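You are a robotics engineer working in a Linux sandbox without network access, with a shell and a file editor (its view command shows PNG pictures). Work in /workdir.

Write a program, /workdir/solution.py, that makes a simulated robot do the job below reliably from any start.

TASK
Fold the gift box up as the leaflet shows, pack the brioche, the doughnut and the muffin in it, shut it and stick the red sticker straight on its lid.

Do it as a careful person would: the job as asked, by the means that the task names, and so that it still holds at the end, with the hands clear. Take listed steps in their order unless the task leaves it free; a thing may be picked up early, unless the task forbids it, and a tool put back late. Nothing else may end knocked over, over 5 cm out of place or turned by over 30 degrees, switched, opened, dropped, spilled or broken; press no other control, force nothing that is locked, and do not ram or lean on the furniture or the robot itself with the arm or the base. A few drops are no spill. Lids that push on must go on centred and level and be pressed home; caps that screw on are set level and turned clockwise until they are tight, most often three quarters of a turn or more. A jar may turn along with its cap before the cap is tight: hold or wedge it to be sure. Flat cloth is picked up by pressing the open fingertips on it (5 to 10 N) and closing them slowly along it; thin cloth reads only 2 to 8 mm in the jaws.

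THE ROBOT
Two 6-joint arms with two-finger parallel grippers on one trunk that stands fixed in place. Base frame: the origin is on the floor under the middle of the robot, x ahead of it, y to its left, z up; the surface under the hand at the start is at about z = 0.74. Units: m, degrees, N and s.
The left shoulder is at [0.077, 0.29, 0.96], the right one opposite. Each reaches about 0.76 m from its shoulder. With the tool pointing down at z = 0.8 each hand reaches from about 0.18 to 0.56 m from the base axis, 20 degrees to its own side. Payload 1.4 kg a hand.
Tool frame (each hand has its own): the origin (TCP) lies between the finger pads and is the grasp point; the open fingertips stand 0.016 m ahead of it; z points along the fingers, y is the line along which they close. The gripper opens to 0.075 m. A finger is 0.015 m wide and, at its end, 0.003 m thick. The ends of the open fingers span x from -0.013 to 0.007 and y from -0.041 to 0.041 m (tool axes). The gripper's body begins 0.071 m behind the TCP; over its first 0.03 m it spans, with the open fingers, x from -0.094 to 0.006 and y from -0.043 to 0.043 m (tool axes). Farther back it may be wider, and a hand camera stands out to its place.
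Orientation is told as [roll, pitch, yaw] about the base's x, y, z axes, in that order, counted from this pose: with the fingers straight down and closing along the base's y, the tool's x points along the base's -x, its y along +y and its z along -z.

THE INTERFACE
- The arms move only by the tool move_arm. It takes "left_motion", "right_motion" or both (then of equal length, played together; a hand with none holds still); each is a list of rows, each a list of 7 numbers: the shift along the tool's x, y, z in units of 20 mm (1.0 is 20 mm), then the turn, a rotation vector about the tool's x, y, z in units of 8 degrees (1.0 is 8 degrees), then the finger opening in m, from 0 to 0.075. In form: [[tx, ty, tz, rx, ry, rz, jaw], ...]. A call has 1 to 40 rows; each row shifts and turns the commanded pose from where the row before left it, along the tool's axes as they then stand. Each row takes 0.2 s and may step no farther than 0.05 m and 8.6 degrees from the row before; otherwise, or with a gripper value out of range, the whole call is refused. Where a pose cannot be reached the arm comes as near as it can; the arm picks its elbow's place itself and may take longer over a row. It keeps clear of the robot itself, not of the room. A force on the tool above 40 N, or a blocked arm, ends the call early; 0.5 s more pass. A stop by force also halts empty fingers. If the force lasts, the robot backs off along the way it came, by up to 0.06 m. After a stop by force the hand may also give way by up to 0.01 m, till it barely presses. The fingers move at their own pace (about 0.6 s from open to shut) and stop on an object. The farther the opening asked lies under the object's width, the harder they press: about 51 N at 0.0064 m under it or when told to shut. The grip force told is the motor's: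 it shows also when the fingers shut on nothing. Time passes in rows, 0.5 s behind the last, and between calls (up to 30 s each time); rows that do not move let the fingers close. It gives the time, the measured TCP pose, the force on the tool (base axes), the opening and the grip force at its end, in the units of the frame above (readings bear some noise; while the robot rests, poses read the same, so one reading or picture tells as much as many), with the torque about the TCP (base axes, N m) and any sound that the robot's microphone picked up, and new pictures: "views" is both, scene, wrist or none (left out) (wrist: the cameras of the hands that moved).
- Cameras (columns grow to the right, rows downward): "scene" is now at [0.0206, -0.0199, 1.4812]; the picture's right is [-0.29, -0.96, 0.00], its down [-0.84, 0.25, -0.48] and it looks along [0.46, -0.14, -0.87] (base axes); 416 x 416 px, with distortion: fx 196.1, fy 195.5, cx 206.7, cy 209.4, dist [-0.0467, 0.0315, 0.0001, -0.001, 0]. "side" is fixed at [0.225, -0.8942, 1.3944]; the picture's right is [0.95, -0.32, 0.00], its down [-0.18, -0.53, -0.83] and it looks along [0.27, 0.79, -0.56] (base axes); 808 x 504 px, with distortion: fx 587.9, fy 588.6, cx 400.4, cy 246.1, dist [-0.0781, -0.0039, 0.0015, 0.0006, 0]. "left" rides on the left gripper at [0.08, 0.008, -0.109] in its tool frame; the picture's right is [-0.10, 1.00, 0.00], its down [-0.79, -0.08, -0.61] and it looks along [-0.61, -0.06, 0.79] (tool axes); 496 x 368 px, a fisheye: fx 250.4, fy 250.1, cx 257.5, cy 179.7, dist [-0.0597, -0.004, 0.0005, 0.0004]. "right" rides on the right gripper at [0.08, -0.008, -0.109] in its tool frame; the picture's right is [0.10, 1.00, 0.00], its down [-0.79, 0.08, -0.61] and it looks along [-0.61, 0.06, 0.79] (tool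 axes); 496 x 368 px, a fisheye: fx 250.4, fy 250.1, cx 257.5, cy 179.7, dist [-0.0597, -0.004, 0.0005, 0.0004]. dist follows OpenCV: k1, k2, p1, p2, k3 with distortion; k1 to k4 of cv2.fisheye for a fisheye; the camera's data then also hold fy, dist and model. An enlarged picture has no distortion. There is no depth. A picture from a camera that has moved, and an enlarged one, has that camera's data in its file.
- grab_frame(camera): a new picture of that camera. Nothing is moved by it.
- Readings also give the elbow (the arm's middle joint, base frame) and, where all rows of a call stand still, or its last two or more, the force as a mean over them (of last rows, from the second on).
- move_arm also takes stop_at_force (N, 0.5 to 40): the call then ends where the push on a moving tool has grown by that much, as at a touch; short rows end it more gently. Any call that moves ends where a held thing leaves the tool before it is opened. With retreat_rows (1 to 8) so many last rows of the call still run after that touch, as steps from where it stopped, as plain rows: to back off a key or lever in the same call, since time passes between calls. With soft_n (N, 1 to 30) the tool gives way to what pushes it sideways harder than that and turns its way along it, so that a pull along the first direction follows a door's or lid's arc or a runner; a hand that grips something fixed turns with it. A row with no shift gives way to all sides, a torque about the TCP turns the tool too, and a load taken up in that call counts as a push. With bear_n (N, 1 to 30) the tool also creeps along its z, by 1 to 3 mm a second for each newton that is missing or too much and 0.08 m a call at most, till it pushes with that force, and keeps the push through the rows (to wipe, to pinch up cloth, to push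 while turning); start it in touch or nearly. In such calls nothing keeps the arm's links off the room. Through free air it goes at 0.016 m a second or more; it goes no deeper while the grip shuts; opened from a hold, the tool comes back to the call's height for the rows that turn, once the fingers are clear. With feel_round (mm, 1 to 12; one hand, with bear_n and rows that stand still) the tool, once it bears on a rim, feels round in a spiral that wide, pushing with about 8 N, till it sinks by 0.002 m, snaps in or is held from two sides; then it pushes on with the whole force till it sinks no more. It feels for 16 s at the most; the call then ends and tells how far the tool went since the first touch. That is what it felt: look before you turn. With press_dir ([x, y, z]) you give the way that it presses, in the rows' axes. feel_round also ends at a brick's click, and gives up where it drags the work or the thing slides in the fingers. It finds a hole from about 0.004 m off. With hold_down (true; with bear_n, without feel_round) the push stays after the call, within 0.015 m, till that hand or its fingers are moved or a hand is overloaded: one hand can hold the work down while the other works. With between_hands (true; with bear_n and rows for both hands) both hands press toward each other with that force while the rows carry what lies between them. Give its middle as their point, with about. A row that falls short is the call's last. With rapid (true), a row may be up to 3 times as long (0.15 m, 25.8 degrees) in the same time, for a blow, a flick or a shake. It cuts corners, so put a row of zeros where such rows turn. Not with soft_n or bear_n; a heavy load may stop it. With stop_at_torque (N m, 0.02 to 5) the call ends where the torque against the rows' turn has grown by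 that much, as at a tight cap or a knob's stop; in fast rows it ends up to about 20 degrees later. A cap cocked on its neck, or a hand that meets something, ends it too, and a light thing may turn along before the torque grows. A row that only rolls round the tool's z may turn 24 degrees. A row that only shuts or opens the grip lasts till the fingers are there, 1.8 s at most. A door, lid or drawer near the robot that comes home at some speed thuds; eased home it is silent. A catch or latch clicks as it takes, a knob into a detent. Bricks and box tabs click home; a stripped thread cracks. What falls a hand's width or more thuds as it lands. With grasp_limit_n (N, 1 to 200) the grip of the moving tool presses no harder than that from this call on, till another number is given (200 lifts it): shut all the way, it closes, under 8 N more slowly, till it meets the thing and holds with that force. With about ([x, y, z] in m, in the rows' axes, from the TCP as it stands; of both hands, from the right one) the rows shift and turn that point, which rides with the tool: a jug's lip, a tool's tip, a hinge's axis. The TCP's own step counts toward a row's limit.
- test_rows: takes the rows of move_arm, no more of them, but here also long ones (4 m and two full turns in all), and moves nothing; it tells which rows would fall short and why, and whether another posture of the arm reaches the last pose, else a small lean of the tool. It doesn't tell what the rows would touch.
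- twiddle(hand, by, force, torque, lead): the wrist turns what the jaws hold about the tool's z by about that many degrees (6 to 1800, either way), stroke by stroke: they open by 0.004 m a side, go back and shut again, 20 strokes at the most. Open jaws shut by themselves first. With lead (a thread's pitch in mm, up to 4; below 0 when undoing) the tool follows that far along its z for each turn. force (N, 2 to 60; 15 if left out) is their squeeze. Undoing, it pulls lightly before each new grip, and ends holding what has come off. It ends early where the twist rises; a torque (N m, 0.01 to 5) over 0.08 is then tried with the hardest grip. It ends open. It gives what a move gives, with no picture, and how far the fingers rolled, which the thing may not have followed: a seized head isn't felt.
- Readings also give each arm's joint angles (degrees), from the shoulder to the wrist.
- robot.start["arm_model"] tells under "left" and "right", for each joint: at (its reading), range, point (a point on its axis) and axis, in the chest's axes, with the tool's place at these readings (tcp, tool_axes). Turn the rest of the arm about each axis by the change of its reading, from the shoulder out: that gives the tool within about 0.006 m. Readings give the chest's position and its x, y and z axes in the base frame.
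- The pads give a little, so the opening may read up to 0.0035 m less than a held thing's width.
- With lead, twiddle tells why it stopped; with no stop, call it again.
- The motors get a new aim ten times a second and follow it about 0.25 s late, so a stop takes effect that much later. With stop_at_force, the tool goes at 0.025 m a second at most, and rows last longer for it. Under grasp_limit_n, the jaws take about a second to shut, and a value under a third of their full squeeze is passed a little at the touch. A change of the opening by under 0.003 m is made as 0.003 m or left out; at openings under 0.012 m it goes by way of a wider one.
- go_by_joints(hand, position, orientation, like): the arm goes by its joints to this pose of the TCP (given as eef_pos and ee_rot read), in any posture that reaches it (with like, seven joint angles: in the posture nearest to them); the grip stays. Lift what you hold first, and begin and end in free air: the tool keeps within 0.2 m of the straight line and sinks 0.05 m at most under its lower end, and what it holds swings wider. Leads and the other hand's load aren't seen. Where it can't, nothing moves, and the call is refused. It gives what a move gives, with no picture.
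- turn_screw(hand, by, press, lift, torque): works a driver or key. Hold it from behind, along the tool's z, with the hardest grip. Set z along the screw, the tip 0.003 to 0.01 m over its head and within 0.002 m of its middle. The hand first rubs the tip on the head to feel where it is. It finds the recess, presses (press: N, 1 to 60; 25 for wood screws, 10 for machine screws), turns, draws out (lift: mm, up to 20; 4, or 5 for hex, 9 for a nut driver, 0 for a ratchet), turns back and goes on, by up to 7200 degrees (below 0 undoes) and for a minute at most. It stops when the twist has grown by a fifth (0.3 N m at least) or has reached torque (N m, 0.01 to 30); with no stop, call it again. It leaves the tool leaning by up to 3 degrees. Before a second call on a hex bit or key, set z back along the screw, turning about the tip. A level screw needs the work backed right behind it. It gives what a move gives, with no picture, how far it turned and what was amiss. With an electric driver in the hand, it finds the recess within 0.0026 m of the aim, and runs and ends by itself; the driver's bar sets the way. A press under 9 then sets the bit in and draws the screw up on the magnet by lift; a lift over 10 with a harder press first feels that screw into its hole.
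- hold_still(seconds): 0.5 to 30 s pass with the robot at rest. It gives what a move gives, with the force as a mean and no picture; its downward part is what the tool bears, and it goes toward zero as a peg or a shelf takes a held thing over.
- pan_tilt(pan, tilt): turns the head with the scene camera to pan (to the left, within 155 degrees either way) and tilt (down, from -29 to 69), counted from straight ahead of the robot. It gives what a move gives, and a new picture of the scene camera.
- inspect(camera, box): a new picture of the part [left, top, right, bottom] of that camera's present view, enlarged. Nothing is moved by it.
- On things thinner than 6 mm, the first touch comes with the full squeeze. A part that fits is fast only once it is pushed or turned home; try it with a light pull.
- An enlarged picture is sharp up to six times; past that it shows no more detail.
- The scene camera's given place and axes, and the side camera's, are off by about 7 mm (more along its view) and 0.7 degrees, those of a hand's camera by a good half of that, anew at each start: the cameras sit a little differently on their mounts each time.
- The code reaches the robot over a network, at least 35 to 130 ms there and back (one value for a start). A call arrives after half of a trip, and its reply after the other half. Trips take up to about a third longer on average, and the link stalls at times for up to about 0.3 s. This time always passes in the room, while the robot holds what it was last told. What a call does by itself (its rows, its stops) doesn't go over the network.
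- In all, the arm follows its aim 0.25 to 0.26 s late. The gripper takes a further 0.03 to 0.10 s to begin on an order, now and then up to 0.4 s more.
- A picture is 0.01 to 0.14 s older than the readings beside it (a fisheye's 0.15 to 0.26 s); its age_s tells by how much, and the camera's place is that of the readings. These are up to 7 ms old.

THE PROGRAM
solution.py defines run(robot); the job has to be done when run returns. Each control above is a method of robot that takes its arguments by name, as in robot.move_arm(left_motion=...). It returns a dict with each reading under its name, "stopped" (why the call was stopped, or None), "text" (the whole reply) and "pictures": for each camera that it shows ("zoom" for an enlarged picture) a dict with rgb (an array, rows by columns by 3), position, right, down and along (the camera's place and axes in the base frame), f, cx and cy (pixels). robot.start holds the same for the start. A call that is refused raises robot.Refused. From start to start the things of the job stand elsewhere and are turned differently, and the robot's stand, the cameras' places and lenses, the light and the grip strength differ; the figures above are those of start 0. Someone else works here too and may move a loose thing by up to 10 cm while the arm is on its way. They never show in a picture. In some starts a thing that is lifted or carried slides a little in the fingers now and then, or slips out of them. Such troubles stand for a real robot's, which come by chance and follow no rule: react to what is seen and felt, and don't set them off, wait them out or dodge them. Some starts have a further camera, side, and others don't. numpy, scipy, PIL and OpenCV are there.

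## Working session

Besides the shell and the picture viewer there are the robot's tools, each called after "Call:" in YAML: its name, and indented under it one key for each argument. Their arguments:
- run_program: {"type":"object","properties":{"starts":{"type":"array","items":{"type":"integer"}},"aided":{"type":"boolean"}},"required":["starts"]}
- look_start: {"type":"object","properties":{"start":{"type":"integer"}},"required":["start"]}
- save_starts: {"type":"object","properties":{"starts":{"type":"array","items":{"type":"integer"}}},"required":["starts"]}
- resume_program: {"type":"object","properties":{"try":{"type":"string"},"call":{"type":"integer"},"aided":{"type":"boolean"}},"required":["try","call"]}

Start 0 reads:
clock: 0.0
left_eef_pos: [0.311, 0.1238, 0.9547]
left_ee_rot: [0.5, 0.1, 0.1]
left_contact_force: [-0.1, -0.7, 0.0]
left_ft_torque: [0.0, -0.01, 0.02]
left_gripper_width: 0.075
left_grasp_force: 0.1
left_joint angles: [31.0, 16.1, 0.0, 91.9, 72.3, 90.4, 31.1]
left_elbow: [0.14, 0.2519, 1.214]
right_eef_pos: [0.2941, -0.1576, 1.0223]
right_ee_rot: [0.3, 0.1, 0.0]
right_contact_force: [0.3, 0.3, -0.7]
right_ft_torque: [0.02, -0.01, -0.01]
right_gripper_width: 0.075
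right_grasp_force: 0.0
right_joint angles: [26.9, 9.5, 0.0, 84.6, 85.8, 89.7, 26.9]
right_elbow: [0.1169, -0.271, 1.22]
chest position: [-0.0, -0.0, 0.96]
chest axes: [[1.0, -0.0002, 0.0], [0.0002, 1.0, 0.0], [0.0, 0.0, 1.0]]
head pan, tilt: [-16.6, 61.0]
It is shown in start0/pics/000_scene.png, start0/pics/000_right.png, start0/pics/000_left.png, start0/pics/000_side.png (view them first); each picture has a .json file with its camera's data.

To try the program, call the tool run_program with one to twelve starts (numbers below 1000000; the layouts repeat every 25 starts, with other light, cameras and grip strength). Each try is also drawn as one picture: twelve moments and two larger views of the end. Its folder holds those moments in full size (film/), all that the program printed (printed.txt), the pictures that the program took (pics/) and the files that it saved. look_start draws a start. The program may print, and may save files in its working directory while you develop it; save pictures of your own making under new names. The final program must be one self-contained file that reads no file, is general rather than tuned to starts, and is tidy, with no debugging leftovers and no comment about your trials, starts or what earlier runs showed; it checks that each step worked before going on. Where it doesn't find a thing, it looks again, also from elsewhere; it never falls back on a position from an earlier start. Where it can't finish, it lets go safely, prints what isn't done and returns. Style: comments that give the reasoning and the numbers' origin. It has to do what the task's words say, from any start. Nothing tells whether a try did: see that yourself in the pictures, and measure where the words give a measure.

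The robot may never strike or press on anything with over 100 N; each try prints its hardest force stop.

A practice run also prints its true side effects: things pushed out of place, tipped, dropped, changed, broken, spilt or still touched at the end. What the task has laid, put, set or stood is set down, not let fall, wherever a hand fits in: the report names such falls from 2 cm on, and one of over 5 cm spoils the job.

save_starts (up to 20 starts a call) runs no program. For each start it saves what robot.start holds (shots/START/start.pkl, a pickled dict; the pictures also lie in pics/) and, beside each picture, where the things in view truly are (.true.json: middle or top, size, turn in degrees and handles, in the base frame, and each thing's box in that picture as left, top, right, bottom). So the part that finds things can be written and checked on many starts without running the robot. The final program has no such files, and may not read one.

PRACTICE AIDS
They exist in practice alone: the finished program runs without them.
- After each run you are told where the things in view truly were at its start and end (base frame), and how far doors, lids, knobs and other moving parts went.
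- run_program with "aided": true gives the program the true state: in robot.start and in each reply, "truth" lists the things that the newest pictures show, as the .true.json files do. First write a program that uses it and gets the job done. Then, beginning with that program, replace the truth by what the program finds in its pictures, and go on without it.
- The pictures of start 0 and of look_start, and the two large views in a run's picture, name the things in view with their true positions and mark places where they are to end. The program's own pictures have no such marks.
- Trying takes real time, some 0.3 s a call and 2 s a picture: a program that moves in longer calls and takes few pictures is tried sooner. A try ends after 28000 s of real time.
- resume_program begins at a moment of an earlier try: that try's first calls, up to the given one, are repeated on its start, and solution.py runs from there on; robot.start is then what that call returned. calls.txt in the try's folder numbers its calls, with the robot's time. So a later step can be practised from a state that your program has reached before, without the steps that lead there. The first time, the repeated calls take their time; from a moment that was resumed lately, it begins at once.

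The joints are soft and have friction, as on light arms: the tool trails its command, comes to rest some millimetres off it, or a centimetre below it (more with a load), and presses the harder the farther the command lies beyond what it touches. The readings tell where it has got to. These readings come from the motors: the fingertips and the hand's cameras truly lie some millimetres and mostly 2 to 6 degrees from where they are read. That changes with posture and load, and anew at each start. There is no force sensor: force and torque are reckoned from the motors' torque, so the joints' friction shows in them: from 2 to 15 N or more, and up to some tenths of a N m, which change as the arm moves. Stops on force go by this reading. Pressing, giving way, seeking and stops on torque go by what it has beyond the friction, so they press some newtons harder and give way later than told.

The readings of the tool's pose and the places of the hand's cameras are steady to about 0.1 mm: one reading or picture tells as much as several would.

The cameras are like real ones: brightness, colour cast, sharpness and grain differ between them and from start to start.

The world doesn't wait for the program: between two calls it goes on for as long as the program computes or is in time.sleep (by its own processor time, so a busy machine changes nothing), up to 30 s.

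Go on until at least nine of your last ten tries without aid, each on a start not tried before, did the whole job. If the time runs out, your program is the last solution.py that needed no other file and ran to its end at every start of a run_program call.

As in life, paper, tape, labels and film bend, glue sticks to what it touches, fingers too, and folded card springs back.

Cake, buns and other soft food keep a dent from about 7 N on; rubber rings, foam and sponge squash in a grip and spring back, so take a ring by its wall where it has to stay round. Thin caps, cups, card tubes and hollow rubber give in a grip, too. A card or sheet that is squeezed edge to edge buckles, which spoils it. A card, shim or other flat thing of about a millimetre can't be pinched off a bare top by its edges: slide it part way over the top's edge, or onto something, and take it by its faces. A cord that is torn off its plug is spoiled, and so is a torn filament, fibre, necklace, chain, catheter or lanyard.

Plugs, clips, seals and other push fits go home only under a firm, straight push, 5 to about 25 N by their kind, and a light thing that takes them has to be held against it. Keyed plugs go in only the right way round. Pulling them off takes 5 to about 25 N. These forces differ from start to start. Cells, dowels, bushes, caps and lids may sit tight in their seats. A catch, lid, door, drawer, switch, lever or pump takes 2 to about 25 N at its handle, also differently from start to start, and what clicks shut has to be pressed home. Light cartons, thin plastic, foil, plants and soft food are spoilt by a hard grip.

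```bash
cd /workdir; ls -laR . | head -50; for f in start0/pics/*.json; do echo $f; cat $f; echo; done; nproc; free -g; python3 -V; python3 -c "import cv2, scipy, numpy; print(cv2.__version__, scipy.__version__, numpy.__version__)"; pip list 2>/dev/null
```

```text
.:
total 16
drwxr-xr-x  4 agent agent 4096 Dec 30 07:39 .
drwxr-xr-x 22 root  root  4096 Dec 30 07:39 ..
drwxr-xr-x  2 agent agent 4096 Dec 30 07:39 pics
drwxr-xr-x  3 agent agent 4096 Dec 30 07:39 start0

./pics:
total 8
drwxr-xr-x 2 agent agent 4096 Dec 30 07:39 .
drwxr-xr-x 4 agent agent 4096 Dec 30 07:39 ..

./start0:
total 12
drwxr-xr-x 3 agent agent 4096 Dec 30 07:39 .
drwxr-xr-x 4 agent agent 4096 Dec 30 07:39 ..
drwxr-xr-x 2 agent agent 4096 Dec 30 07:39 pics

./start0/pics:
total 1332
drwxr-xr-x 2 agent agent   4096 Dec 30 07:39 .
drwxr-xr-x 3 agent agent   4096 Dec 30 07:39 ..
-rw-r--r-- 1 agent agent    275 Jan  1  1970 000_left.json
-rw-r--r-- 1 agent agent 301337 Jan  1  1970 000_left.png
-rw-r--r-- 1 agent agent    274 Jan  1  1970 000_right.json
-rw-r--r-- 1 agent agent 245272 Jan  1  1970 000_right.png
-rw-r--r-- 1 agent agent    278 Jan  1  1970 000_scene.json
-rw-r--r-- 1 agent agent 264537 Jan  1  1970 000_scene.png
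-rw-r--r-- 1 agent agent    276 Jan  1  1970 000_side.json
-rw-r--r-- 1 agent agent 522986 Jan  1  1970 000_side.png
start0/pics/000_left.json
{"position": [0.2316, 0.1305, 1.0646], "right": [0.0949, 0.9954, 0.0066], "down": [0.7885, -0.0793, 0.6099], "along": [0.6077, -0.0527, -0.7925], "f": 250.4, "cx": 257.5, "cy": 179.7, "fy": 250.1, "dist": [-0.0597, -0.004, 0.0005, 0.0004], "model": "fisheye", "age_s": 0.166}
start0/pics/000_right.json
{"position": [0.2134, -0.1665, 1.1327], "right": [-0.0986, 0.9951, 0.0043], "down": [0.788, 0.0755, 0.6109], "along": [0.6077, 0.0637, -0.7917], "f": 250.4, "cx": 257.5, "cy": 179.7, "fy": 250.1, "dist": [-0.0597, -0.004, 0.0005, 0.0004], "model": "fisheye", "age_s": 0.233}
start0/pics/000_scene.json
{"position": [0.0206, -0.0199, 1.4812], "right": [-0.2854, -0.9584, 0.0], "down": [-0.8382, 0.2496, -0.4848], "along": [0.4647, -0.1384, -0.8746], "f": 196.1, "cx": 206.7, "cy": 209.4, "fy": 195.5, "dist": [-0.0467, 0.0315, 0.0001, -0.001, 0], "model": "radial", "age_s": 0.045}
start0/pics/000_side.json
{"position": [0.225, -0.8942, 1.3944], "right": [0.9461, -0.324, 0.0], "down": [-0.1801, -0.5259, -0.8313], "along": [0.2693, 0.7864, -0.5559], "f": 587.9, "cx": 400.4, "cy": 246.1, "fy": 588.6, "dist": [-0.0781, -0.0039, 0.0015, 0.0006, 0], "model": "radial", "age_s": 0.097}
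2
               total        used        free      shared  buff/cache   available
Mem:               3           0           3           0           0           3
Swap:              0           0           0
Python 3.13.15
4.12.0 1.16.1 2.3.5
```

View /workdir/start0/pics/000_scene.png

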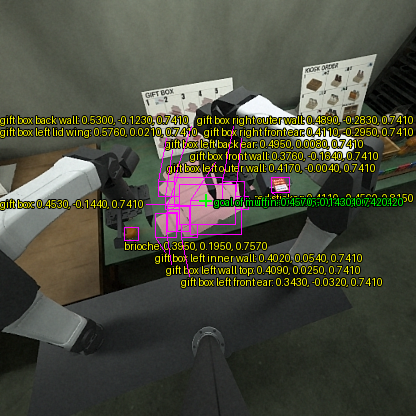

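View /workdir/start0/pics/000_side.png

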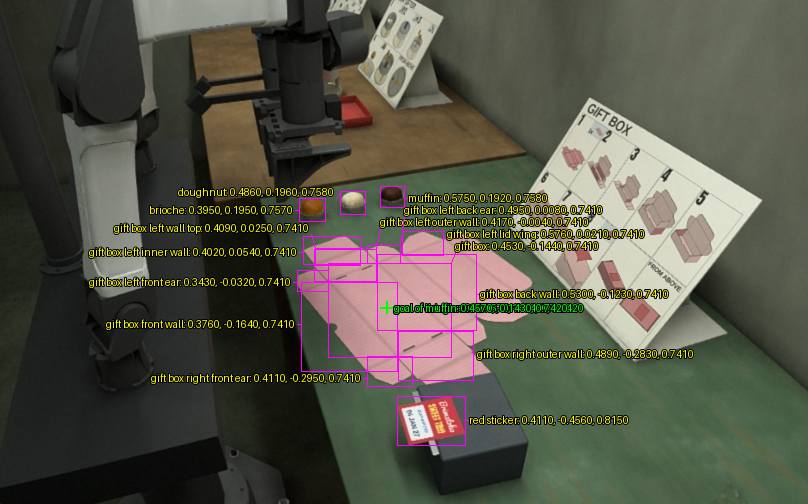

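View /workdir/start0/pics/000_left.png

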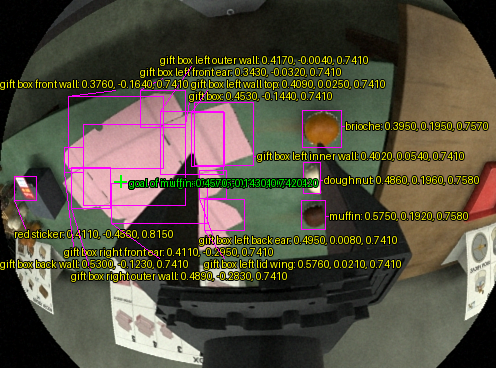

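View /workdir/start0/pics/000_right.png

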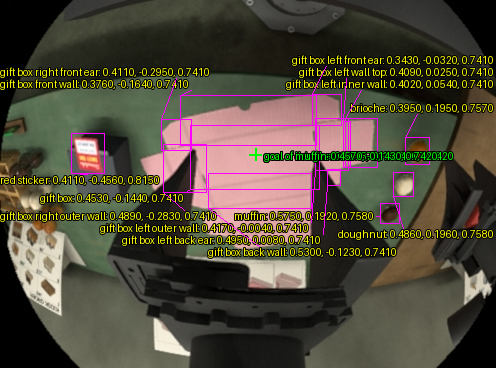

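Call:
save_starts:
  starts: [0,1,2,3,4,5,6,7,8,9,10,11,12,13,14,15,16,17,18,19]

```text
shots/0: start.pkl, pics/000_scene.true.json, pics/000_right.true.json, pics/000_left.true.json, pics/000_side.true.json
shots/1: start.pkl, pics/000_scene.true.json, pics/000_right.true.json, pics/000_left.true.json, pics/000_side.true.json
shots/2: start.pkl, pics/000_scene.true.json, pics/000_right.true.json, pics/000_left.true.json, pics/000_side.true.json
shots/3: start.pkl, pics/000_scene.true.json, pics/000_right.true.json, pics/000_left.true.json, pics/000_side.true.json
shots/4: start.pkl, pics/000_scene.true.json, pics/000_right.true.json, pics/000_left.true.json, pics/000_side.true.json
shots/5: start.pkl, pics/000_scene.true.json, pics/000_right.true.json, pics/000_left.true.json, pics/000_side.true.json
shots/6: start.pkl, pics/000_scene.true.json, pics/000_right.true.json, pics/000_left.true.json, pics/000_side.true.json
shots/7: start.pkl, pics/000_scene.true.json, pics/000_right.true.json, pics/000_left.true.json, pics/000_side.true.json
shots/8: start.pkl, pics/000_scene.true.json, pics/000_right.true.json, pics/000_left.true.json, pics/000_side.true.json
shots/9: start.pkl, pics/000_scene.true.json, pics/000_right.true.json, pics/000_left.true.json, pics/000_side.true.json
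shots/10: start.pkl, pics/000_scene.true.json, pics/000_right.true.json, pics/000_left.true.json, pics/000_side.true.json
shots/11: start.pkl, pics/000_scene.true.json, pics/000_right.true.json, pics/000_left.true.json, pics/000_side.true.json
shots/12: start.pkl, pics/000_scene.true.json, pics/000_right.true.json, pics/000_left.true.json, pics/000_side.true.json
shots/13: start.pkl, pics/000_scene.true.json, pics/000_right.true.json, pics/000_left.true.json, pics/000_side.true.json
shots/14: start.pkl, pics/000_scene.true.json, pics/000_right.true.json, pics/000_left.true.json, pics/000_side.true.json
shots/15: start.pkl, pics/000_scene.true.json, pics/000_right.true.json, pics/000_left.true.json, pics/000_side.true.json
shots/16: start.pkl, pics/000_scene.true.json, pics/000_right.true.json, pics/000_left.true.json, pics/000_side.true.json
shots/17: start.pkl, pics/000_scene.true.json, pics/000_right.true.json, pics/000_left.true.json, pics/000_side.true.json
shots/18: start.pkl, pics/000_scene.true.json, pics/000_right.true.json, pics/000_left.true.json, pics/000_side.true.json
shots/19: start.pkl, pics/000_scene.true.json, pics/000_right.true.json, pics/000_left.true.json, pics/000_side.true.json
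```

Call:
save_starts:
  starts: [20,21,22,23,24]

```text
shots/20: start.pkl, pics/000_scene.true.json, pics/000_right.true.json, pics/000_left.true.json, pics/000_side.true.json
shots/21: start.pkl, pics/000_scene.true.json, pics/000_right.true.json, pics/000_left.true.json, pics/000_side.true.json
shots/22: start.pkl, pics/000_scene.true.json, pics/000_right.true.json, pics/000_left.true.json, pics/000_side.true.json
shots/23: start.pkl, pics/000_scene.true.json, pics/000_right.true.json, pics/000_left.true.json, pics/000_side.true.json
shots/24: start.pkl, pics/000_scene.true.json, pics/000_right.true.json, pics/000_left.true.json, pics/000_side.true.json
```

```bash
cd /workdir; ls shots/0 shots/0/pics; cat shots/0/pics/000_side.true.json; echo; python3 - <<'E'
import pickle
s=pickle.load(open('shots/0/start.pkl','rb'))
for k,v in s.items():
    if k=='pictures':
        for c,p in v.items(): print(c,{a:(b.shape if hasattr(b,'shape') else b) for a,b in p.items()})
    else: print(k,':',v)
E
```

```text
shots/0:
pics
start.pkl

shots/0/pics:
000_left.json
000_left.png
000_left.true.json
000_right.json
000_right.png
000_right.true.json
000_scene.json
000_scene.png
000_scene.true.json
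000_side.json
000_side.png
000_side.true.json
{"time_s": 0.0, "things": [{"name": "gift box", "centre": [0.453, -0.144, 0.741], "size": [0.231, 0.104, 0.002], "yaw": -75.0, "tilt": 0, "foot_top_z": [0.74, 0.742], "box": [328, 263, 451, 357]}, {"name": "brioche", "centre": [0.395, 0.195, 0.757], "corners": [[0.42, 0.195, 0.751], [0.395, 0.22, 0.754], [0.37, 0.195, 0.752], [0.395, 0.17, 0.751]], "top_z": 0.776, "box": [299, 198, 325, 221]}, {"name": "gift box inside", "top": [0.457, -0.143, 0.742], "size": [0.192, 0.078], "yaw": -75.0}, {"name": "doughnut", "centre": [0.486, 0.196, 0.758], "corners": [[0.509, 0.187, 0.751], [0.493, 0.218, 0.751], [0.462, 0.202, 0.75], [0.472, 0.174, 0.758]], "top_z": 0.776, "box": [340, 191, 365, 214]}, {"name": "muffin", "centre": [0.575, 0.192, 0.758], "corners": [[0.6, 0.189, 0.754], [0.585, 0.216, 0.758], [0.553, 0.205, 0.758], [0.566, 0.173, 0.758]], "top_z": 0.776, "box": [380, 186, 404, 207]}, {"name": "red sticker", "centre": [0.411, -0.456, 0.815], "size": [0.06, 0.07, 0.0], "yaw": -96.0, "tilt": 0, "foot_top_z": [0.815, 0.816], "box": [397, 396, 465, 445]}, {"name": "gift box left inner wall", "centre": [0.402, 0.054, 0.741], "handles": [[0.397, 0.073, 0.741]], "moves": "turns", "axis": [0.97, 0.25, 0.0], "pivot": [0.409, 0.027, 0.741], "now": 0.0, "shut_open": [90.0, 0.0], "box": [303, 236, 360, 264]}, {"name": "gift box left wall top", "centre": [0.409, 0.025, 0.741], "moves": "turns", "axis": [0.97, 0.25, 0.0], "pivot": [0.41, 0.023, 0.741], "now": 0.0, "shut_open": [90.0, 0.0], "box": [315, 248, 360, 265]}, {"name": "gift box left front ear", "centre": [0.343, -0.032, 0.741], "handles": [[0.342, -0.014, 0.741]], "moves": "turns", "axis": [0.97, 0.25, 0.0], "pivot": [0.347, -0.054, 0.741], "now": -0.0, "shut_open": [90.0, 0.0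], "box": [297, 270, 328, 291]}, {"name": "gift box left outer wall", "centre": [0.417, -0.004, 0.741], "moves": "turns", "axis": [0.97, 0.25, 0.0], "pivot": [0.424, -0.031, 0.741], "now": 0.0, "shut_open": [90.0, 0.0], "box": [314, 249, 376, 281]}, {"name": "gift box front wall", "centre": [0.376, -0.164, 0.741], "moves": "turns", "axis": [-0.25, 0.97, 0.0], "pivot": [0.403, -0.157, 0.741], "now": 0.0, "shut_open": [90.0, 0.0], "box": [301, 282, 397, 371]}, {"name": "gift box left back ear", "centre": [0.495, 0.008, 0.741], "handles": [[0.487, 0.024, 0.741]], "moves": "turns", "axis": [0.97, 0.25, 0.0], "pivot": [0.502, -0.014, 0.741], "now": 0.0, "shut_open": [90.0, 0.0], "box": [367, 245, 400, 263]}, {"name": "gift box right front ear", "centre": [0.411, -0.295, 0.741], "handles": [[0.419, -0.311, 0.741]], "moves": "turns", "axis": [-0.97, -0.25, 0.0], "pivot": [0.403, -0.274, 0.741], "now": -0.0, "shut_open": [90.0, 0.0], "box": [367, 356, 412, 386]}, {"name": "gift box left lid wing", "centre": [0.576, 0.021, 0.741], "handles": [[0.581, 0.042, 0.741]], "moves": "turns", "axis": [0.97, 0.25, 0.0], "pivot": [0.579, 0.0, 0.741], "now": 0.0, "shut_open": [90.0, 0.0], "box": [402, 231, 443, 255]}, {"name": "gift box right outer wall", "centre": [0.489, -0.283, 0.741], "moves": "turns", "axis": [-0.97, -0.25, 0.0], "pivot": [0.482, -0.256, 0.741], "now": 0.0, "shut_open": [90.0, 0.0], "box": [398, 331, 473, 380]}, {"name": "gift box back wall", "centre": [0.53, -0.123, 0.741], "moves": "turns", "axis": [0.25, -0.97, 0.0], "pivot": [0.503, -0.131, 0.741], "now": -0.0, "shut_open": [90.0, 0.0], "box": [377, 254, 476, 330]}]}
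stopped : None
text : clock: 0.0
left_eef_pos: [0.311, 0.1238, 0.9547]
left_ee_rot: [0.5, 0.1, 0.1]
left_contact_force: [-0.1, -0.7, 0.0]
left_ft_torque: [0.0, -0.01, 0.02]
left_gripper_width: 0.075
left_grasp_force: 0.1
left_joint angles: [31.0, 16.1, 0.0, 91.9, 72.3, 90.4, 31.1]
left_elbow: [0.14, 0.2519, 1.214]
right_eef_pos: [0.2941, -0.1576, 1.0223]
right_ee_rot: [0.3, 0.1, 0.0]
right_contact_force: [0.3, 0.3, -0.7]
right_ft_torque: [0.02, -0.01, -0.01]
right_gripper_width: 0.075
right_grasp_force: 0.0
right_joint angles: [26.9, 9.5, 0.0, 84.6, 85.8, 89.7, 26.9]
right_elbow: [0.1169, -0.271, 1.22]
chest position: [-0.0, -0.0, 0.96]
chest axes: [[1.0, -0.0002, 0.0], [0.0002, 1.0, 0.0], [0.0, 0.0, 1.0]]
head pan, tilt: [-16.6, 61.0]
clock : 0.0
left_eef_pos : [0.311, 0.1238, 0.9547]
left_ee_rot : [0.5, 0.1, 0.1]
left_contact_force : [-0.1, -0.7, 0.0]
left_ft_torque : [0.0, -0.01, 0.02]
left_gripper_width : 0.075
left_grasp_force : 0.1
left_joint angles : [31.0, 16.1, 0.0, 91.9, 72.3, 90.4, 31.1]
left_elbow : [0.14, 0.2519, 1.214]
right_eef_pos : [0.2941, -0.1576, 1.0223]
right_ee_rot : [0.3, 0.1, 0.0]
right_contact_force : [0.3, 0.3, -0.7]
right_ft_torque : [0.02, -0.01, -0.01]
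right_gripper_width : 0.075
right_grasp_force : 0.0
right_joint angles : [26.9, 9.5, 0.0, 84.6, 85.8, 89.7, 26.9]
right_elbow : [0.1169, -0.271, 1.22]
chest position : [-0.0, -0.0, 0.96]
chest axes : [[1.0, -0.0002, 0.0], [0.0002, 1.0, 0.0], [0.0, 0.0, 1.0]]
head pan, tilt : [-16.6, 61.0]
scene {'position': (3,), 'right': (3,), 'down': (3,), 'along': (3,), 'f': 196.1, 'cx': 206.7, 'cy': 209.4, 'fy': 195.5, 'dist': (5,), 'model': 'radial', 'age_s': 0.045, 'rgb': (416, 416, 3)}
right {'position': (3,), 'right': (3,), 'down': (3,), 'along': (3,), 'f': 250.4, 'cx': 257.5, 'cy': 179.7, 'fy': 250.1, 'dist': (4,), 'model': 'fisheye', 'age_s': 0.233, 'rgb': (368, 496, 3)}
left {'position': (3,), 'right': (3,), 'down': (3,), 'along': (3,), 'f': 250.4, 'cx': 257.5, 'cy': 179.7, 'fy': 250.1, 'dist': (4,), 'model': 'fisheye', 'age_s': 0.166, 'rgb': (368, 496, 3)}
side {'position': (3,), 'right': (3,), 'down': (3,), 'along': (3,), 'f': 587.9, 'cx': 400.4, 'cy': 246.1, 'fy': 588.6, 'dist': (5,), 'model': 'radial', 'age_s': 0.097, 'rgb': (504, 808, 3)}
arm_model : {'left': {'at': [31.01, 16.14, 0.0, 91.88, 72.33, 90.37, 31.1], 'range': [[-148.0, 173.0], [-88.0, 118.0], [0.0, 0.0], [2.0, 175.0], [-88.0, 88.0], [2.0, 178.0], [-118.0, 118.0]], 'point': [[0.06, 0.3, -0.0409], [0.0771, 0.2897, 0.0], [0.0771, 0.2897, 0.0], [0.14, 0.2519, 0.2536], [0.3556, 0.1223, 0.2349], [0.3891, 0.1022, 0.1606], [0.3552, 0.1228, 0.1256]], 'axis': [[0.0, 0.0, -1.0], [0.5152, 0.8571, 0.0], [0.0, 0.0, 0.0], [0.5152, 0.8571, 0.0], [0.5152, 0.8571, 0.0], [0.8571, -0.5152, -0.0061], [0.0019, -0.0086, 1.0]], 'slides': [False, False, False, False, False, False, False], 'tcp': [0.3109, 0.1239, -0.0053], 'tool_axes': [[-1.0, -0.0016, 0.0019], [-0.0016, 1.0, 0.0086], [-0.0019, 0.0086, -1.0]]}, 'right': {'at': [26.94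, 9.53, 0.0, 84.59, 85.79, 89.66, 26.93], 'range': [[-148.0, 173.0], [-88.0, 118.0], [0.0, 0.0], [2.0, 175.0], [-88.0, 88.0], [2.0, 178.0], [-118.0, 118.0]], 'point': [[0.06, -0.3, -0.0409], [0.0778, -0.2909, 0.0], [0.0778, -0.2909, 0.0], [0.1168, -0.2711, 0.2604], [0.3385, -0.1585, 0.3026], [0.3738, -0.1405, 0.2286], [0.3386, -0.1582, 0.1933]], 'axis': [[0.0, 0.0, 1.0], [-0.453, 0.8915, 0.0], [0.0, 0.0, 0.0], [-0.453, 0.8915, 0.0], [-0.453, 0.8915, 0.0], [-0.8915, -0.453, -0.0014], [-0.0014, 0.006, -1.0]], 'slides': [False, False, False, False, False, False, False], 'tcp': [0.2944, -0.1574, 0.0623], 'tool_axes': [[-1.0, 0.0, 0.0014], [0.0, 1.0, 0.006], [-0.0014, 0.006, -1.0]]}}
```

```bash
cd /workdir; mkdir -p dev; cat > solution.py <<'E'
import numpy as np
from PIL import Image
def run(robot):
    r = robot.inspect(camera='side', box=[520,90,770,370])
    print({k:(v if k!='pictures' else {c:{a:(b.shape if a=='rgb' else b) for a,b in p.items()} for c,p in v.items()}) for k,v in r.items()})
    robot.inspect(camera='side', box=[540,90,660,230])
    robot.inspect(camera='side', box=[610,140,760,290])
    robot.inspect(camera='side', box=[520,170,680,350])
    robot.inspect(camera='side', box=[280,210,550,400])
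    robot.inspect(camera='side', box=[370,360,540,500])
    r = robot.move_arm(right_motion=[[0,-2.0,0,0,0,0,0.075]]*5, left_motion=[[0,2.0,0,0,0,0,0.075]]*5, views='both')
    print(r['text'])
    r = robot.pan_tilt(pan=-10, tilt=45)
    print(r['text'])
    robot.inspect(camera='scene', box=[110,110,260,230])
    robot.inspect(camera='scene', box=[120,190,290,320])
    print(r['truth'])
E
```

```text
(no output)
```

Call:
run_program:
  starts: [0]
  aided: true

```text
start 0: the program ran to its end; ended at 4 s after 10 calls; force stops 0; side effects: none; picture: runs/003_start0/film.png
truly, at the start (base frame, m): gift box middle [0.453, -0.144, 0.741], turned -75.0 degrees; brioche middle [0.395, 0.195, 0.757]; gift box inside top [0.457, -0.143, 0.742], turned -75.0 degrees; doughnut middle [0.486, 0.196, 0.758]; muffin middle [0.575, 0.192, 0.758]; red sticker middle [0.411, -0.456, 0.815], turned -96.0 degrees; gift box left inner wall middle [0.402, 0.054, 0.741], turned to 0.0 degrees (shut 90.0, open 0.0); gift box left wall top middle [0.409, 0.025, 0.741], turned to 0.0 degrees (shut 90.0, open 0.0); gift box left front ear middle [0.343, -0.032, 0.741], turned to -0.0 degrees (shut 90.0, open 0.0); gift box left outer wall middle [0.417, -0.004, 0.741], turned to 0.0 degrees (shut 90.0, open 0.0); gift box front wall middle [0.376, -0.164, 0.741], turned to 0.0 degrees (shut 90.0, open 0.0); gift box left back ear middle [0.495, 0.008, 0.741], turned to 0.0 degrees (shut 90.0, open 0.0); gift box right front ear middle [0.411, -0.295, 0.741], turned to -0.0 degrees (shut 90.0, open 0.0); gift box left lid wing middle [0.576, 0.021, 0.741], turned to 0.0 degrees (shut 90.0, open 0.0); gift box right outer wall middle [0.489, -0.283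, 0.741], turned to 0.0 degrees (shut 90.0, open 0.0); gift box back wall middle [0.53, -0.123, 0.741], turned to -0.0 degrees (shut 90.0, open 0.0)
truly, at the end (base frame, m): gift box middle [0.453, -0.144, 0.741], turned -75.0 degrees; brioche middle [0.395, 0.195, 0.757]; gift box inside top [0.457, -0.143, 0.742], turned -75.0 degrees; doughnut middle [0.486, 0.196, 0.758]; muffin middle [0.575, 0.192, 0.758]; red sticker middle [0.411, -0.456, 0.815], turned -96.0 degrees; gift box right front ear middle [0.411, -0.295, 0.741], turned to -0.0 degrees (shut 90.0, open 0.0); label feeder middle [0.459, -0.461, 0.777], turned -96.0 degrees; gift box right wall top middle [0.497, -0.312, 0.741], turned to 0.0 degrees (shut 90.0, open 0.0); gift box front wall middle [0.376, -0.164, 0.741], turned to 0.0 degrees (shut 90.0, open 0.0); gift box right outer wall middle [0.489, -0.283, 0.741], turned to 0.0 degrees (shut 90.0, open 0.0); gift box right inner wall middle [0.504, -0.341, 0.741], turned to 0.0 degrees (shut 90.0, open 0.0); gift box left inner wall middle [0.402, 0.054, 0.741], turned to 0.0 degrees (shut 90.0, open 0.0); gift box left wall top middle [0.409, 0.025, 0.741], turned to 0.0 degrees (shut 90.0, open 0.0); gift box right back ear middle [0.563, -0.256, 0.741], turned to 0.0 degrees (shut 90.0, open 0.0); gift box left outer wall middle [0.417, -0.004, 0.741], turned to 0.0 degrees (shut 90.0, open 0.0)
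truly, parts that move: gift box left inner wall turns from 90 (shut) to 0 (open) degrees: 0 at the start, 0 to 0 on the way, 0 at the end; gift box left wall top turns from 90 (shut) to 0 (open) degrees: 0 at the start, 0 to 0 on the way, 0 at the end; gift box left front ear turns from 90 (shut) to 0 (open) degrees: -0 at the start, -0 to -0 on the way, -0 at the end; gift box left outer wall turns from 90 (shut) to 0 (open) degrees: 0 at the start, 0 to 0 on the way, 0 at the end; gift box front wall turns from 90 (shut) to 0 (open) degrees: 0 at the start, 0 to 0 on the way, 0 at the end; gift box left back ear turns from 90 (shut) to 0 (open) degrees: 0 at the start, 0 to 0 on the way, 0 at the end; gift box right front ear turns from 90 (shut) to 0 (open) degrees: -0 at the start, -0 to -0 on the way, -0 at the end; gift box left lid wing turns from 90 (shut) to 0 (open) degrees: 0 at the start, 0 to 0 on the way, 0 at the end
[0.192, 0.078], 'yaw': -75.0}, {'name': 'doughnut', 'centre': [0.486, 0.196, 0.758], 'corners': [[0.509, 0.187, 0.751], [0.493, 0.218, 0.751], [0.462, 0.202, 0.75], [0.472, 0.174, 0.758]], 'top_z': 0.776}, {'name': 'muffin', 'centre': [0.575, 0.192, 0.758], 'corners': [[0.6, 0.189, 0.754], [0.585, 0.216, 0.758], [0.553, 0.205, 0.758], [0.566, 0.173, 0.758]], 'top_z': 0.776}, {'name': 'red sticker', 'centre': [0.411, -0.456, 0.815], 'size': [0.06, 0.07, 0.0], 'yaw': -96.0, 'tilt': 0, 'foot_top_z': [0.815, 0.816]}, {'name': 'gift box right front ear', 'centre': [0.411, -0.295, 0.741], 'handles': [[0.419, -0.311, 0.741]], 'moves': 'turns', 'axis': [-0.97, -0.25, 0.0], 'pivot': [0.403, -0.274, 0.741], 'now': -0.0, 'shut_open': [90.0, 0.0]}, {'name': 'label feeder', 'centre': [0.459, -0.461, 0.777], 'size': [0.12, 0.118, 0.075], 'yaw': -96.0, 'tilt':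 0, 'foot_top_z': [0.74, 0.815]}, {'name': 'gift box right wall top', 'centre': [0.497, -0.312, 0.741], 'moves': 'turns', 'axis': [-0.97, -0.25, 0.0], 'pivot': [0.496, -0.31, 0.741], 'now': 0.0, 'shut_open': [90.0, 0.0]}, {'name': 'gift box front wall', 'centre': [0.376, -0.164, 0.741], 'moves': 'turns', 'axis': [-0.25, 0.97, 0.0], 'pivot': [0.403, -0.157, 0.741], 'now': 0.0, 'shut_open': [90.0, 0.0]}, {'name': 'gift box right outer wall', 'centre': [0.489, -0.283, 0.741], 'moves': 'turns', 'axis': [-0.97, -0.25, 0.0], 'pivot': [0.482, -0.256, 0.741], 'now': 0.0, 'shut_open': [90.0, 0.0]}, {'name': 'gift box right inner wall', 'centre': [0.504, -0.341, 0.741], 'handles': [[0.509, -0.36, 0.741]], 'moves': 'turns', 'axis': [-0.97, -0.25, 0.0], 'pivot': [0.497, -0.315, 0.741], 'now': 0.0, 'shut_open': [90.0, 0.0]}, {'name': 'gift box left inner wall', 'centre': [0.402, 0.054, 0.741], 'handles': [[0.397, 0.073, 0.741]], 'moves': 'turns', 'axis': [0.97, 0.25, 0.0], 'pivot': [0.409, 0.027, 0.741], 'now': 0.0, 'shut_open': [90.0, 0.0]}, {'name': 'gift box left wall top', 'centre': [0.409, 0.025, 0.741], 'moves': 'turns', 'axis': [0.97, 0.25, 0.0], 'pivot': [0.41, 0.023, 0.741], 'now': 0.0, 'shut_open': [90.0, 0.0]}, {'name': 'gift box right back ear', 'centre': [0.563, -0.256, 0.741], 'handles': [[0.564, -0.273, 0.741]], 'moves': 'turns', 'axis': [-0.97, -0.25, 0.0], 'pivot': [0.559, -0.233, 0.741], 'now': 0.0, 'shut_open': [90.0, 0.0]}, {'name': 'gift box left outer wall', 'centre': [0.417, -0.004, 0.741], 'moves': 'turns', 'axis': [0.97, 0.25, 0.0], 'pivot': [0.424, -0.031, 0.741], 'now': 0.0, 'shut_open': [90.0, 0.0]}]
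```

```bash
cd /workdir; ls -R runs/003_start0 | head -60; cat runs/003_start0/calls.txt; head -c 5000 runs/003_start0/printed.txt
```

```text
runs/003_start0:
calls.txt
film
film.png
pics
printed.txt
solution.py

runs/003_start0/film:
00_0s.png
01_0s.png
02_2s.png
03_2s.png
04_2s.png
05_2s.png
06_4s.png
07_4s.png
08_4s.png
09_4s.png
10_4s.png
11_4s.png

runs/003_start0/pics:
000_left.json
000_left.png
000_right.json
000_right.png
000_scene.json
000_scene.png
000_side.json
000_side.png
001_zoom.json
001_zoom.png
002_zoom.json
002_zoom.png
003_zoom.json
003_zoom.png
004_zoom.json
004_zoom.png
005_zoom.json
005_zoom.png
006_zoom.json
006_zoom.png
007_left.json
007_left.png
007_right.json
007_right.png
007_scene.json
007_scene.png
008_scene.json
008_scene.png
009_zoom.json
009_zoom.png
010_zoom.json
010_zoom.png
1 0.1 s inspect
2 0.2 s inspect
3 0.3 s inspect
4 0.4 s inspect
5 0.6 s inspect
6 0.7 s inspect
7 2.3 s move_arm
8 3.6 s pan_tilt
9 3.7 s inspect
10 3.8 s inspect
{'stopped': None, 'text': '1.74 times; it has an f, cx and cy of its own', '1.74 times; it has an f, cx and cy of its own': '', 'truth': [{'name': 'gift box', 'centre': [0.453, -0.144, 0.741], 'size': [0.231, 0.104, 0.002], 'yaw': -75.0, 'tilt': 0, 'foot_top_z': [0.74, 0.742]}, {'name': 'brioche', 'centre': [0.395, 0.195, 0.757], 'corners': [[0.42, 0.195, 0.751], [0.395, 0.22, 0.754], [0.37, 0.195, 0.752], [0.395, 0.17, 0.751]], 'top_z': 0.776}, {'name': 'gift box inside', 'top': [0.457, -0.143, 0.742], 'size': [0.192, 0.078], 'yaw': -75.0}, {'name': 'doughnut', 'centre': [0.486, 0.196, 0.758], 'corners': [[0.509, 0.187, 0.751], [0.493, 0.218, 0.751], [0.462, 0.202, 0.75], [0.472, 0.174, 0.758]], 'top_z': 0.776}, {'name': 'muffin', 'centre': [0.575, 0.192, 0.758], 'corners': [[0.6, 0.189, 0.754], [0.585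, 0.216, 0.758], [0.553, 0.205, 0.758], [0.566, 0.173, 0.758]], 'top_z': 0.776}, {'name': 'red sticker', 'centre': [0.411, -0.456, 0.815], 'size': [0.06, 0.07, 0.0], 'yaw': -96.0, 'tilt': 0, 'foot_top_z': [0.815, 0.816]}, {'name': 'gift box left inner wall', 'centre': [0.402, 0.054, 0.741], 'handles': [[0.397, 0.073, 0.741]], 'moves': 'turns', 'axis': [0.97, 0.25, 0.0], 'pivot': [0.409, 0.027, 0.741], 'now': 0.0, 'shut_open': [90.0, 0.0]}, {'name': 'gift box left wall top', 'centre': [0.409, 0.025, 0.741], 'moves': 'turns', 'axis': [0.97, 0.25, 0.0], 'pivot': [0.41, 0.023, 0.741], 'now': 0.0, 'shut_open': [90.0, 0.0]}, {'name': 'gift box left front ear', 'centre': [0.343, -0.032, 0.741], 'handles': [[0.342, -0.014, 0.741]], 'moves': 'turns', 'axis': [0.97, 0.25, 0.0], 'pivot': [0.347, -0.054, 0.741], 'now': -0.0, 'shut_open': [90.0, 0.0]}, {'name': 'gift box left outer wall', 'centre': [0.417, -0.004, 0.741], 'moves': 'turns', 'axis': [0.97, 0.25, 0.0], 'pivot': [0.424, -0.031, 0.741], 'now': 0.0, 'shut_open': [90.0, 0.0]}, {'name': 'gift box front wall', 'centre': [0.376, -0.164, 0.741], 'moves': 'turns', 'axis': [-0.25, 0.97, 0.0], 'pivot': [0.403, -0.157, 0.741], 'now': 0.0, 'shut_open': [90.0, 0.0]}, {'name': 'gift box left back ear', 'centre': [0.495, 0.008, 0.741], 'handles': [[0.487, 0.024, 0.741]], 'moves': 'turns', 'axis': [0.97, 0.25, 0.0], 'pivot': [0.502, -0.014, 0.741], 'now': 0.0, 'shut_open': [90.0, 0.0]}, {'name': 'gift box right front ear', 'centre': [0.411, -0.295, 0.741], 'handles': [[0.419, -0.311, 0.741]], 'moves': 'turns', 'axis': [-0.97, -0.25, 0.0], 'pivot': [0.403, -0.274, 0.741], 'now': -0.0, 'shut_open': [90.0, 0.0]}, {'name': 'gift box left lid wing', 'centre': [0.576, 0.021, 0.741], 'handles': [[0.581, 0.042, 0.741]], 'moves': 'turns', 'axis':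 [0.97, 0.25, 0.0], 'pivot': [0.579, 0.0, 0.741], 'now': 0.0, 'shut_open': [90.0, 0.0]}, {'name': 'gift box right outer wall', 'centre': [0.489, -0.283, 0.741], 'moves': 'turns', 'axis': [-0.97, -0.25, 0.0], 'pivot': [0.482, -0.256, 0.741], 'now': 0.0, 'shut_open': [90.0, 0.0]}, {'name': 'gift box back wall', 'centre': [0.53, -0.123, 0.741], 'moves': 'turns', 'axis': [0.25, -0.97, 0.0], 'pivot': [0.503, -0.131, 0.741], 'now': -0.0, 'shut_open': [90.0, 0.0]}], 'pictures': {'zoom': {'position': array([ 0.225 , -0.8942,  1.3944]), 'right': array([ 0.9461, -0.324 ,  0.    ]), 'down': array([-0.1801, -0.5259, -0.8313]), 'along': array([ 0.2693,  0.7864, -0.5559]), 'f': 1023.7, 'cx': 45.0, 'cy': 283.7, 'age_s': 0.064, 'rgb': (507, 808, 3)}}}
clock: 2.3
left_eef_pos: [0.3111, 0.3239, 0.9568]
left_ee_rot: [1.1, 0.3, 0.3]
left_contact_force: [-0.4, -0.7, -0.3]
left_ft_torque: [0.01, -0.01, 0.05]
left_gripper_width: 0.075
left_grasp_force: 0.1
left_joint angles: [-4.0, 5.7, 0.0, 104.0, 70.6, 91.1, -3.7]
left_elbow: [0.106, 0.303, 1.2231]
right_eef_pos: [0.2924, -0.3573, 1.0222]
right_ee_rot: [-0.1, 0.0, -0.1]
right_contact_force: [-0.5, 1.1, -1.4]
right_ft_torque: [-0.03, -0.01, 0.01]
right_gripper_width: 0.075
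right_grasp_force: 0.1
right_joint angles: [-11.7, 2.8, 0.0, 92.1, 85.1, 90.1, -11.5]
right_elbow: [0.0922, -0.3071, 1.224]
left joints allow a turn about the tool's z of: [120.0, -130.0]
right joints allow a turn about the tool's z of: [140.0, -110.0]
chest position: [-0.0, -0.0, 0.96]
chest axes: [[1.0, 0.0, 0.0], [0.0, 1.0, 0.0], [0.0, 0.0, 1.0]]
head pan, tilt: [-16.6, 61.0]
clock: 3.6
left_eef_pos: [0.3111, 0.3236, 0.9569]
left_ee_rot: [1.1, 0.3, 0.3]
left_contact_force: [-0.1, -0.1, -0.2]
left_ft_torque: [0.04, 0.0, 0.01]
left_gripper_width: 0.075
left_grasp_force: 0.1
left_joint angles: [-4.0, 5.7, 0.0, 104.0, 70.6, 91.1, -3.7]
left_elbow: [0.106, 0.303, 1.2231]
right_eef_pos: [0.2926, -0.3572, 1.0222]
right_ee_rot: [-0.1, -0.1, -0.2]
right_contact_force: [-0.4, -0.2, -0.2]
right_ft_torque: [-0.03, 0.01, 0.01]
right_gripper_width: 0.075
right_grasp_force: 0.2
right_joint angles: [-11.6, 2.8, 0.0, 92.1, 85.0, 90.1, -11.5]
right_elbow: [0.0922, -0.3071, 1.224]
chest position: [-0.0, -0.0, 0.96]
chest axes: [[1.0, 0.0, 0.0], [0.0, 1.0, 0.0], [0.0, 0.0, 1.0]]
head pan, tilt: [-10.0, 45.0]
[{'name': 'gift box', 'centre': [0.453, -0.144, 0.741]
```

View /workdir/runs/003_start0/pics/001_zoom.png

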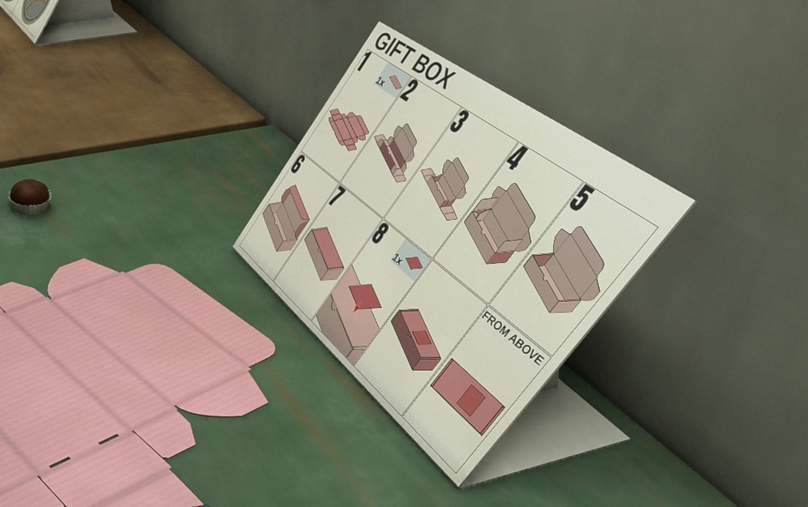

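View /workdir/runs/003_start0/pics/009_zoom.png

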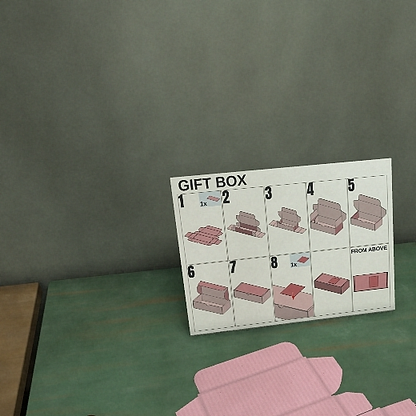

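View /workdir/runs/003_start0/pics/010_zoom.png

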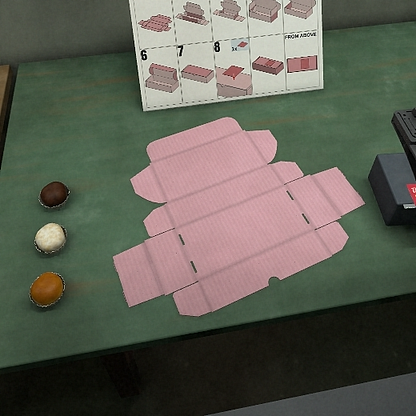

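View /workdir/runs/003_start0/pics/005_zoom.png

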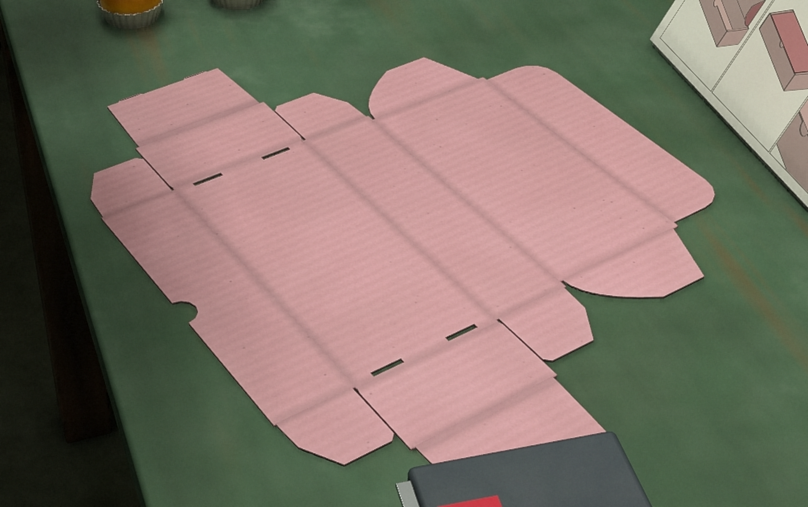

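```bash
cd /workdir; cat > dev/montage.py <<'E'
import sys
from PIL import Image, ImageDraw
def montage(files, out, cols=2, w=None):
    ims=[Image.open(f).convert('RGB') for f in files]
    if w: ims=[i.resize((w,int(i.height*w/i.width)),Image.LANCZOS) for i in ims]
    W=max(i.width for i in ims); H=max(i.height for i in ims)
    rows=(len(ims)+cols-1)//cols
    M=Image.new('RGB',(W*cols,H*rows))
    for k,i in enumerate(ims):
        ImageDraw.Draw(i).text((3,3),'/'.join(files[k].split('/')[-1:])[:-4],fill=(255,255,0))
        M.paste(i,((k%cols)*W,(k//cols)*H))
    M.save(out)
if __name__=='__main__':
    out=sys.argv[1]; cols=int(sys.argv[2]); w=int(sys.argv[3])
    montage(sys.argv[4:],out,cols,w or None)
E
python3 dev/montage.py dev/m.png 2 700 runs/003_start0/pics/00{2,3,4,6}_zoom.png
```

```text
(no output)
```

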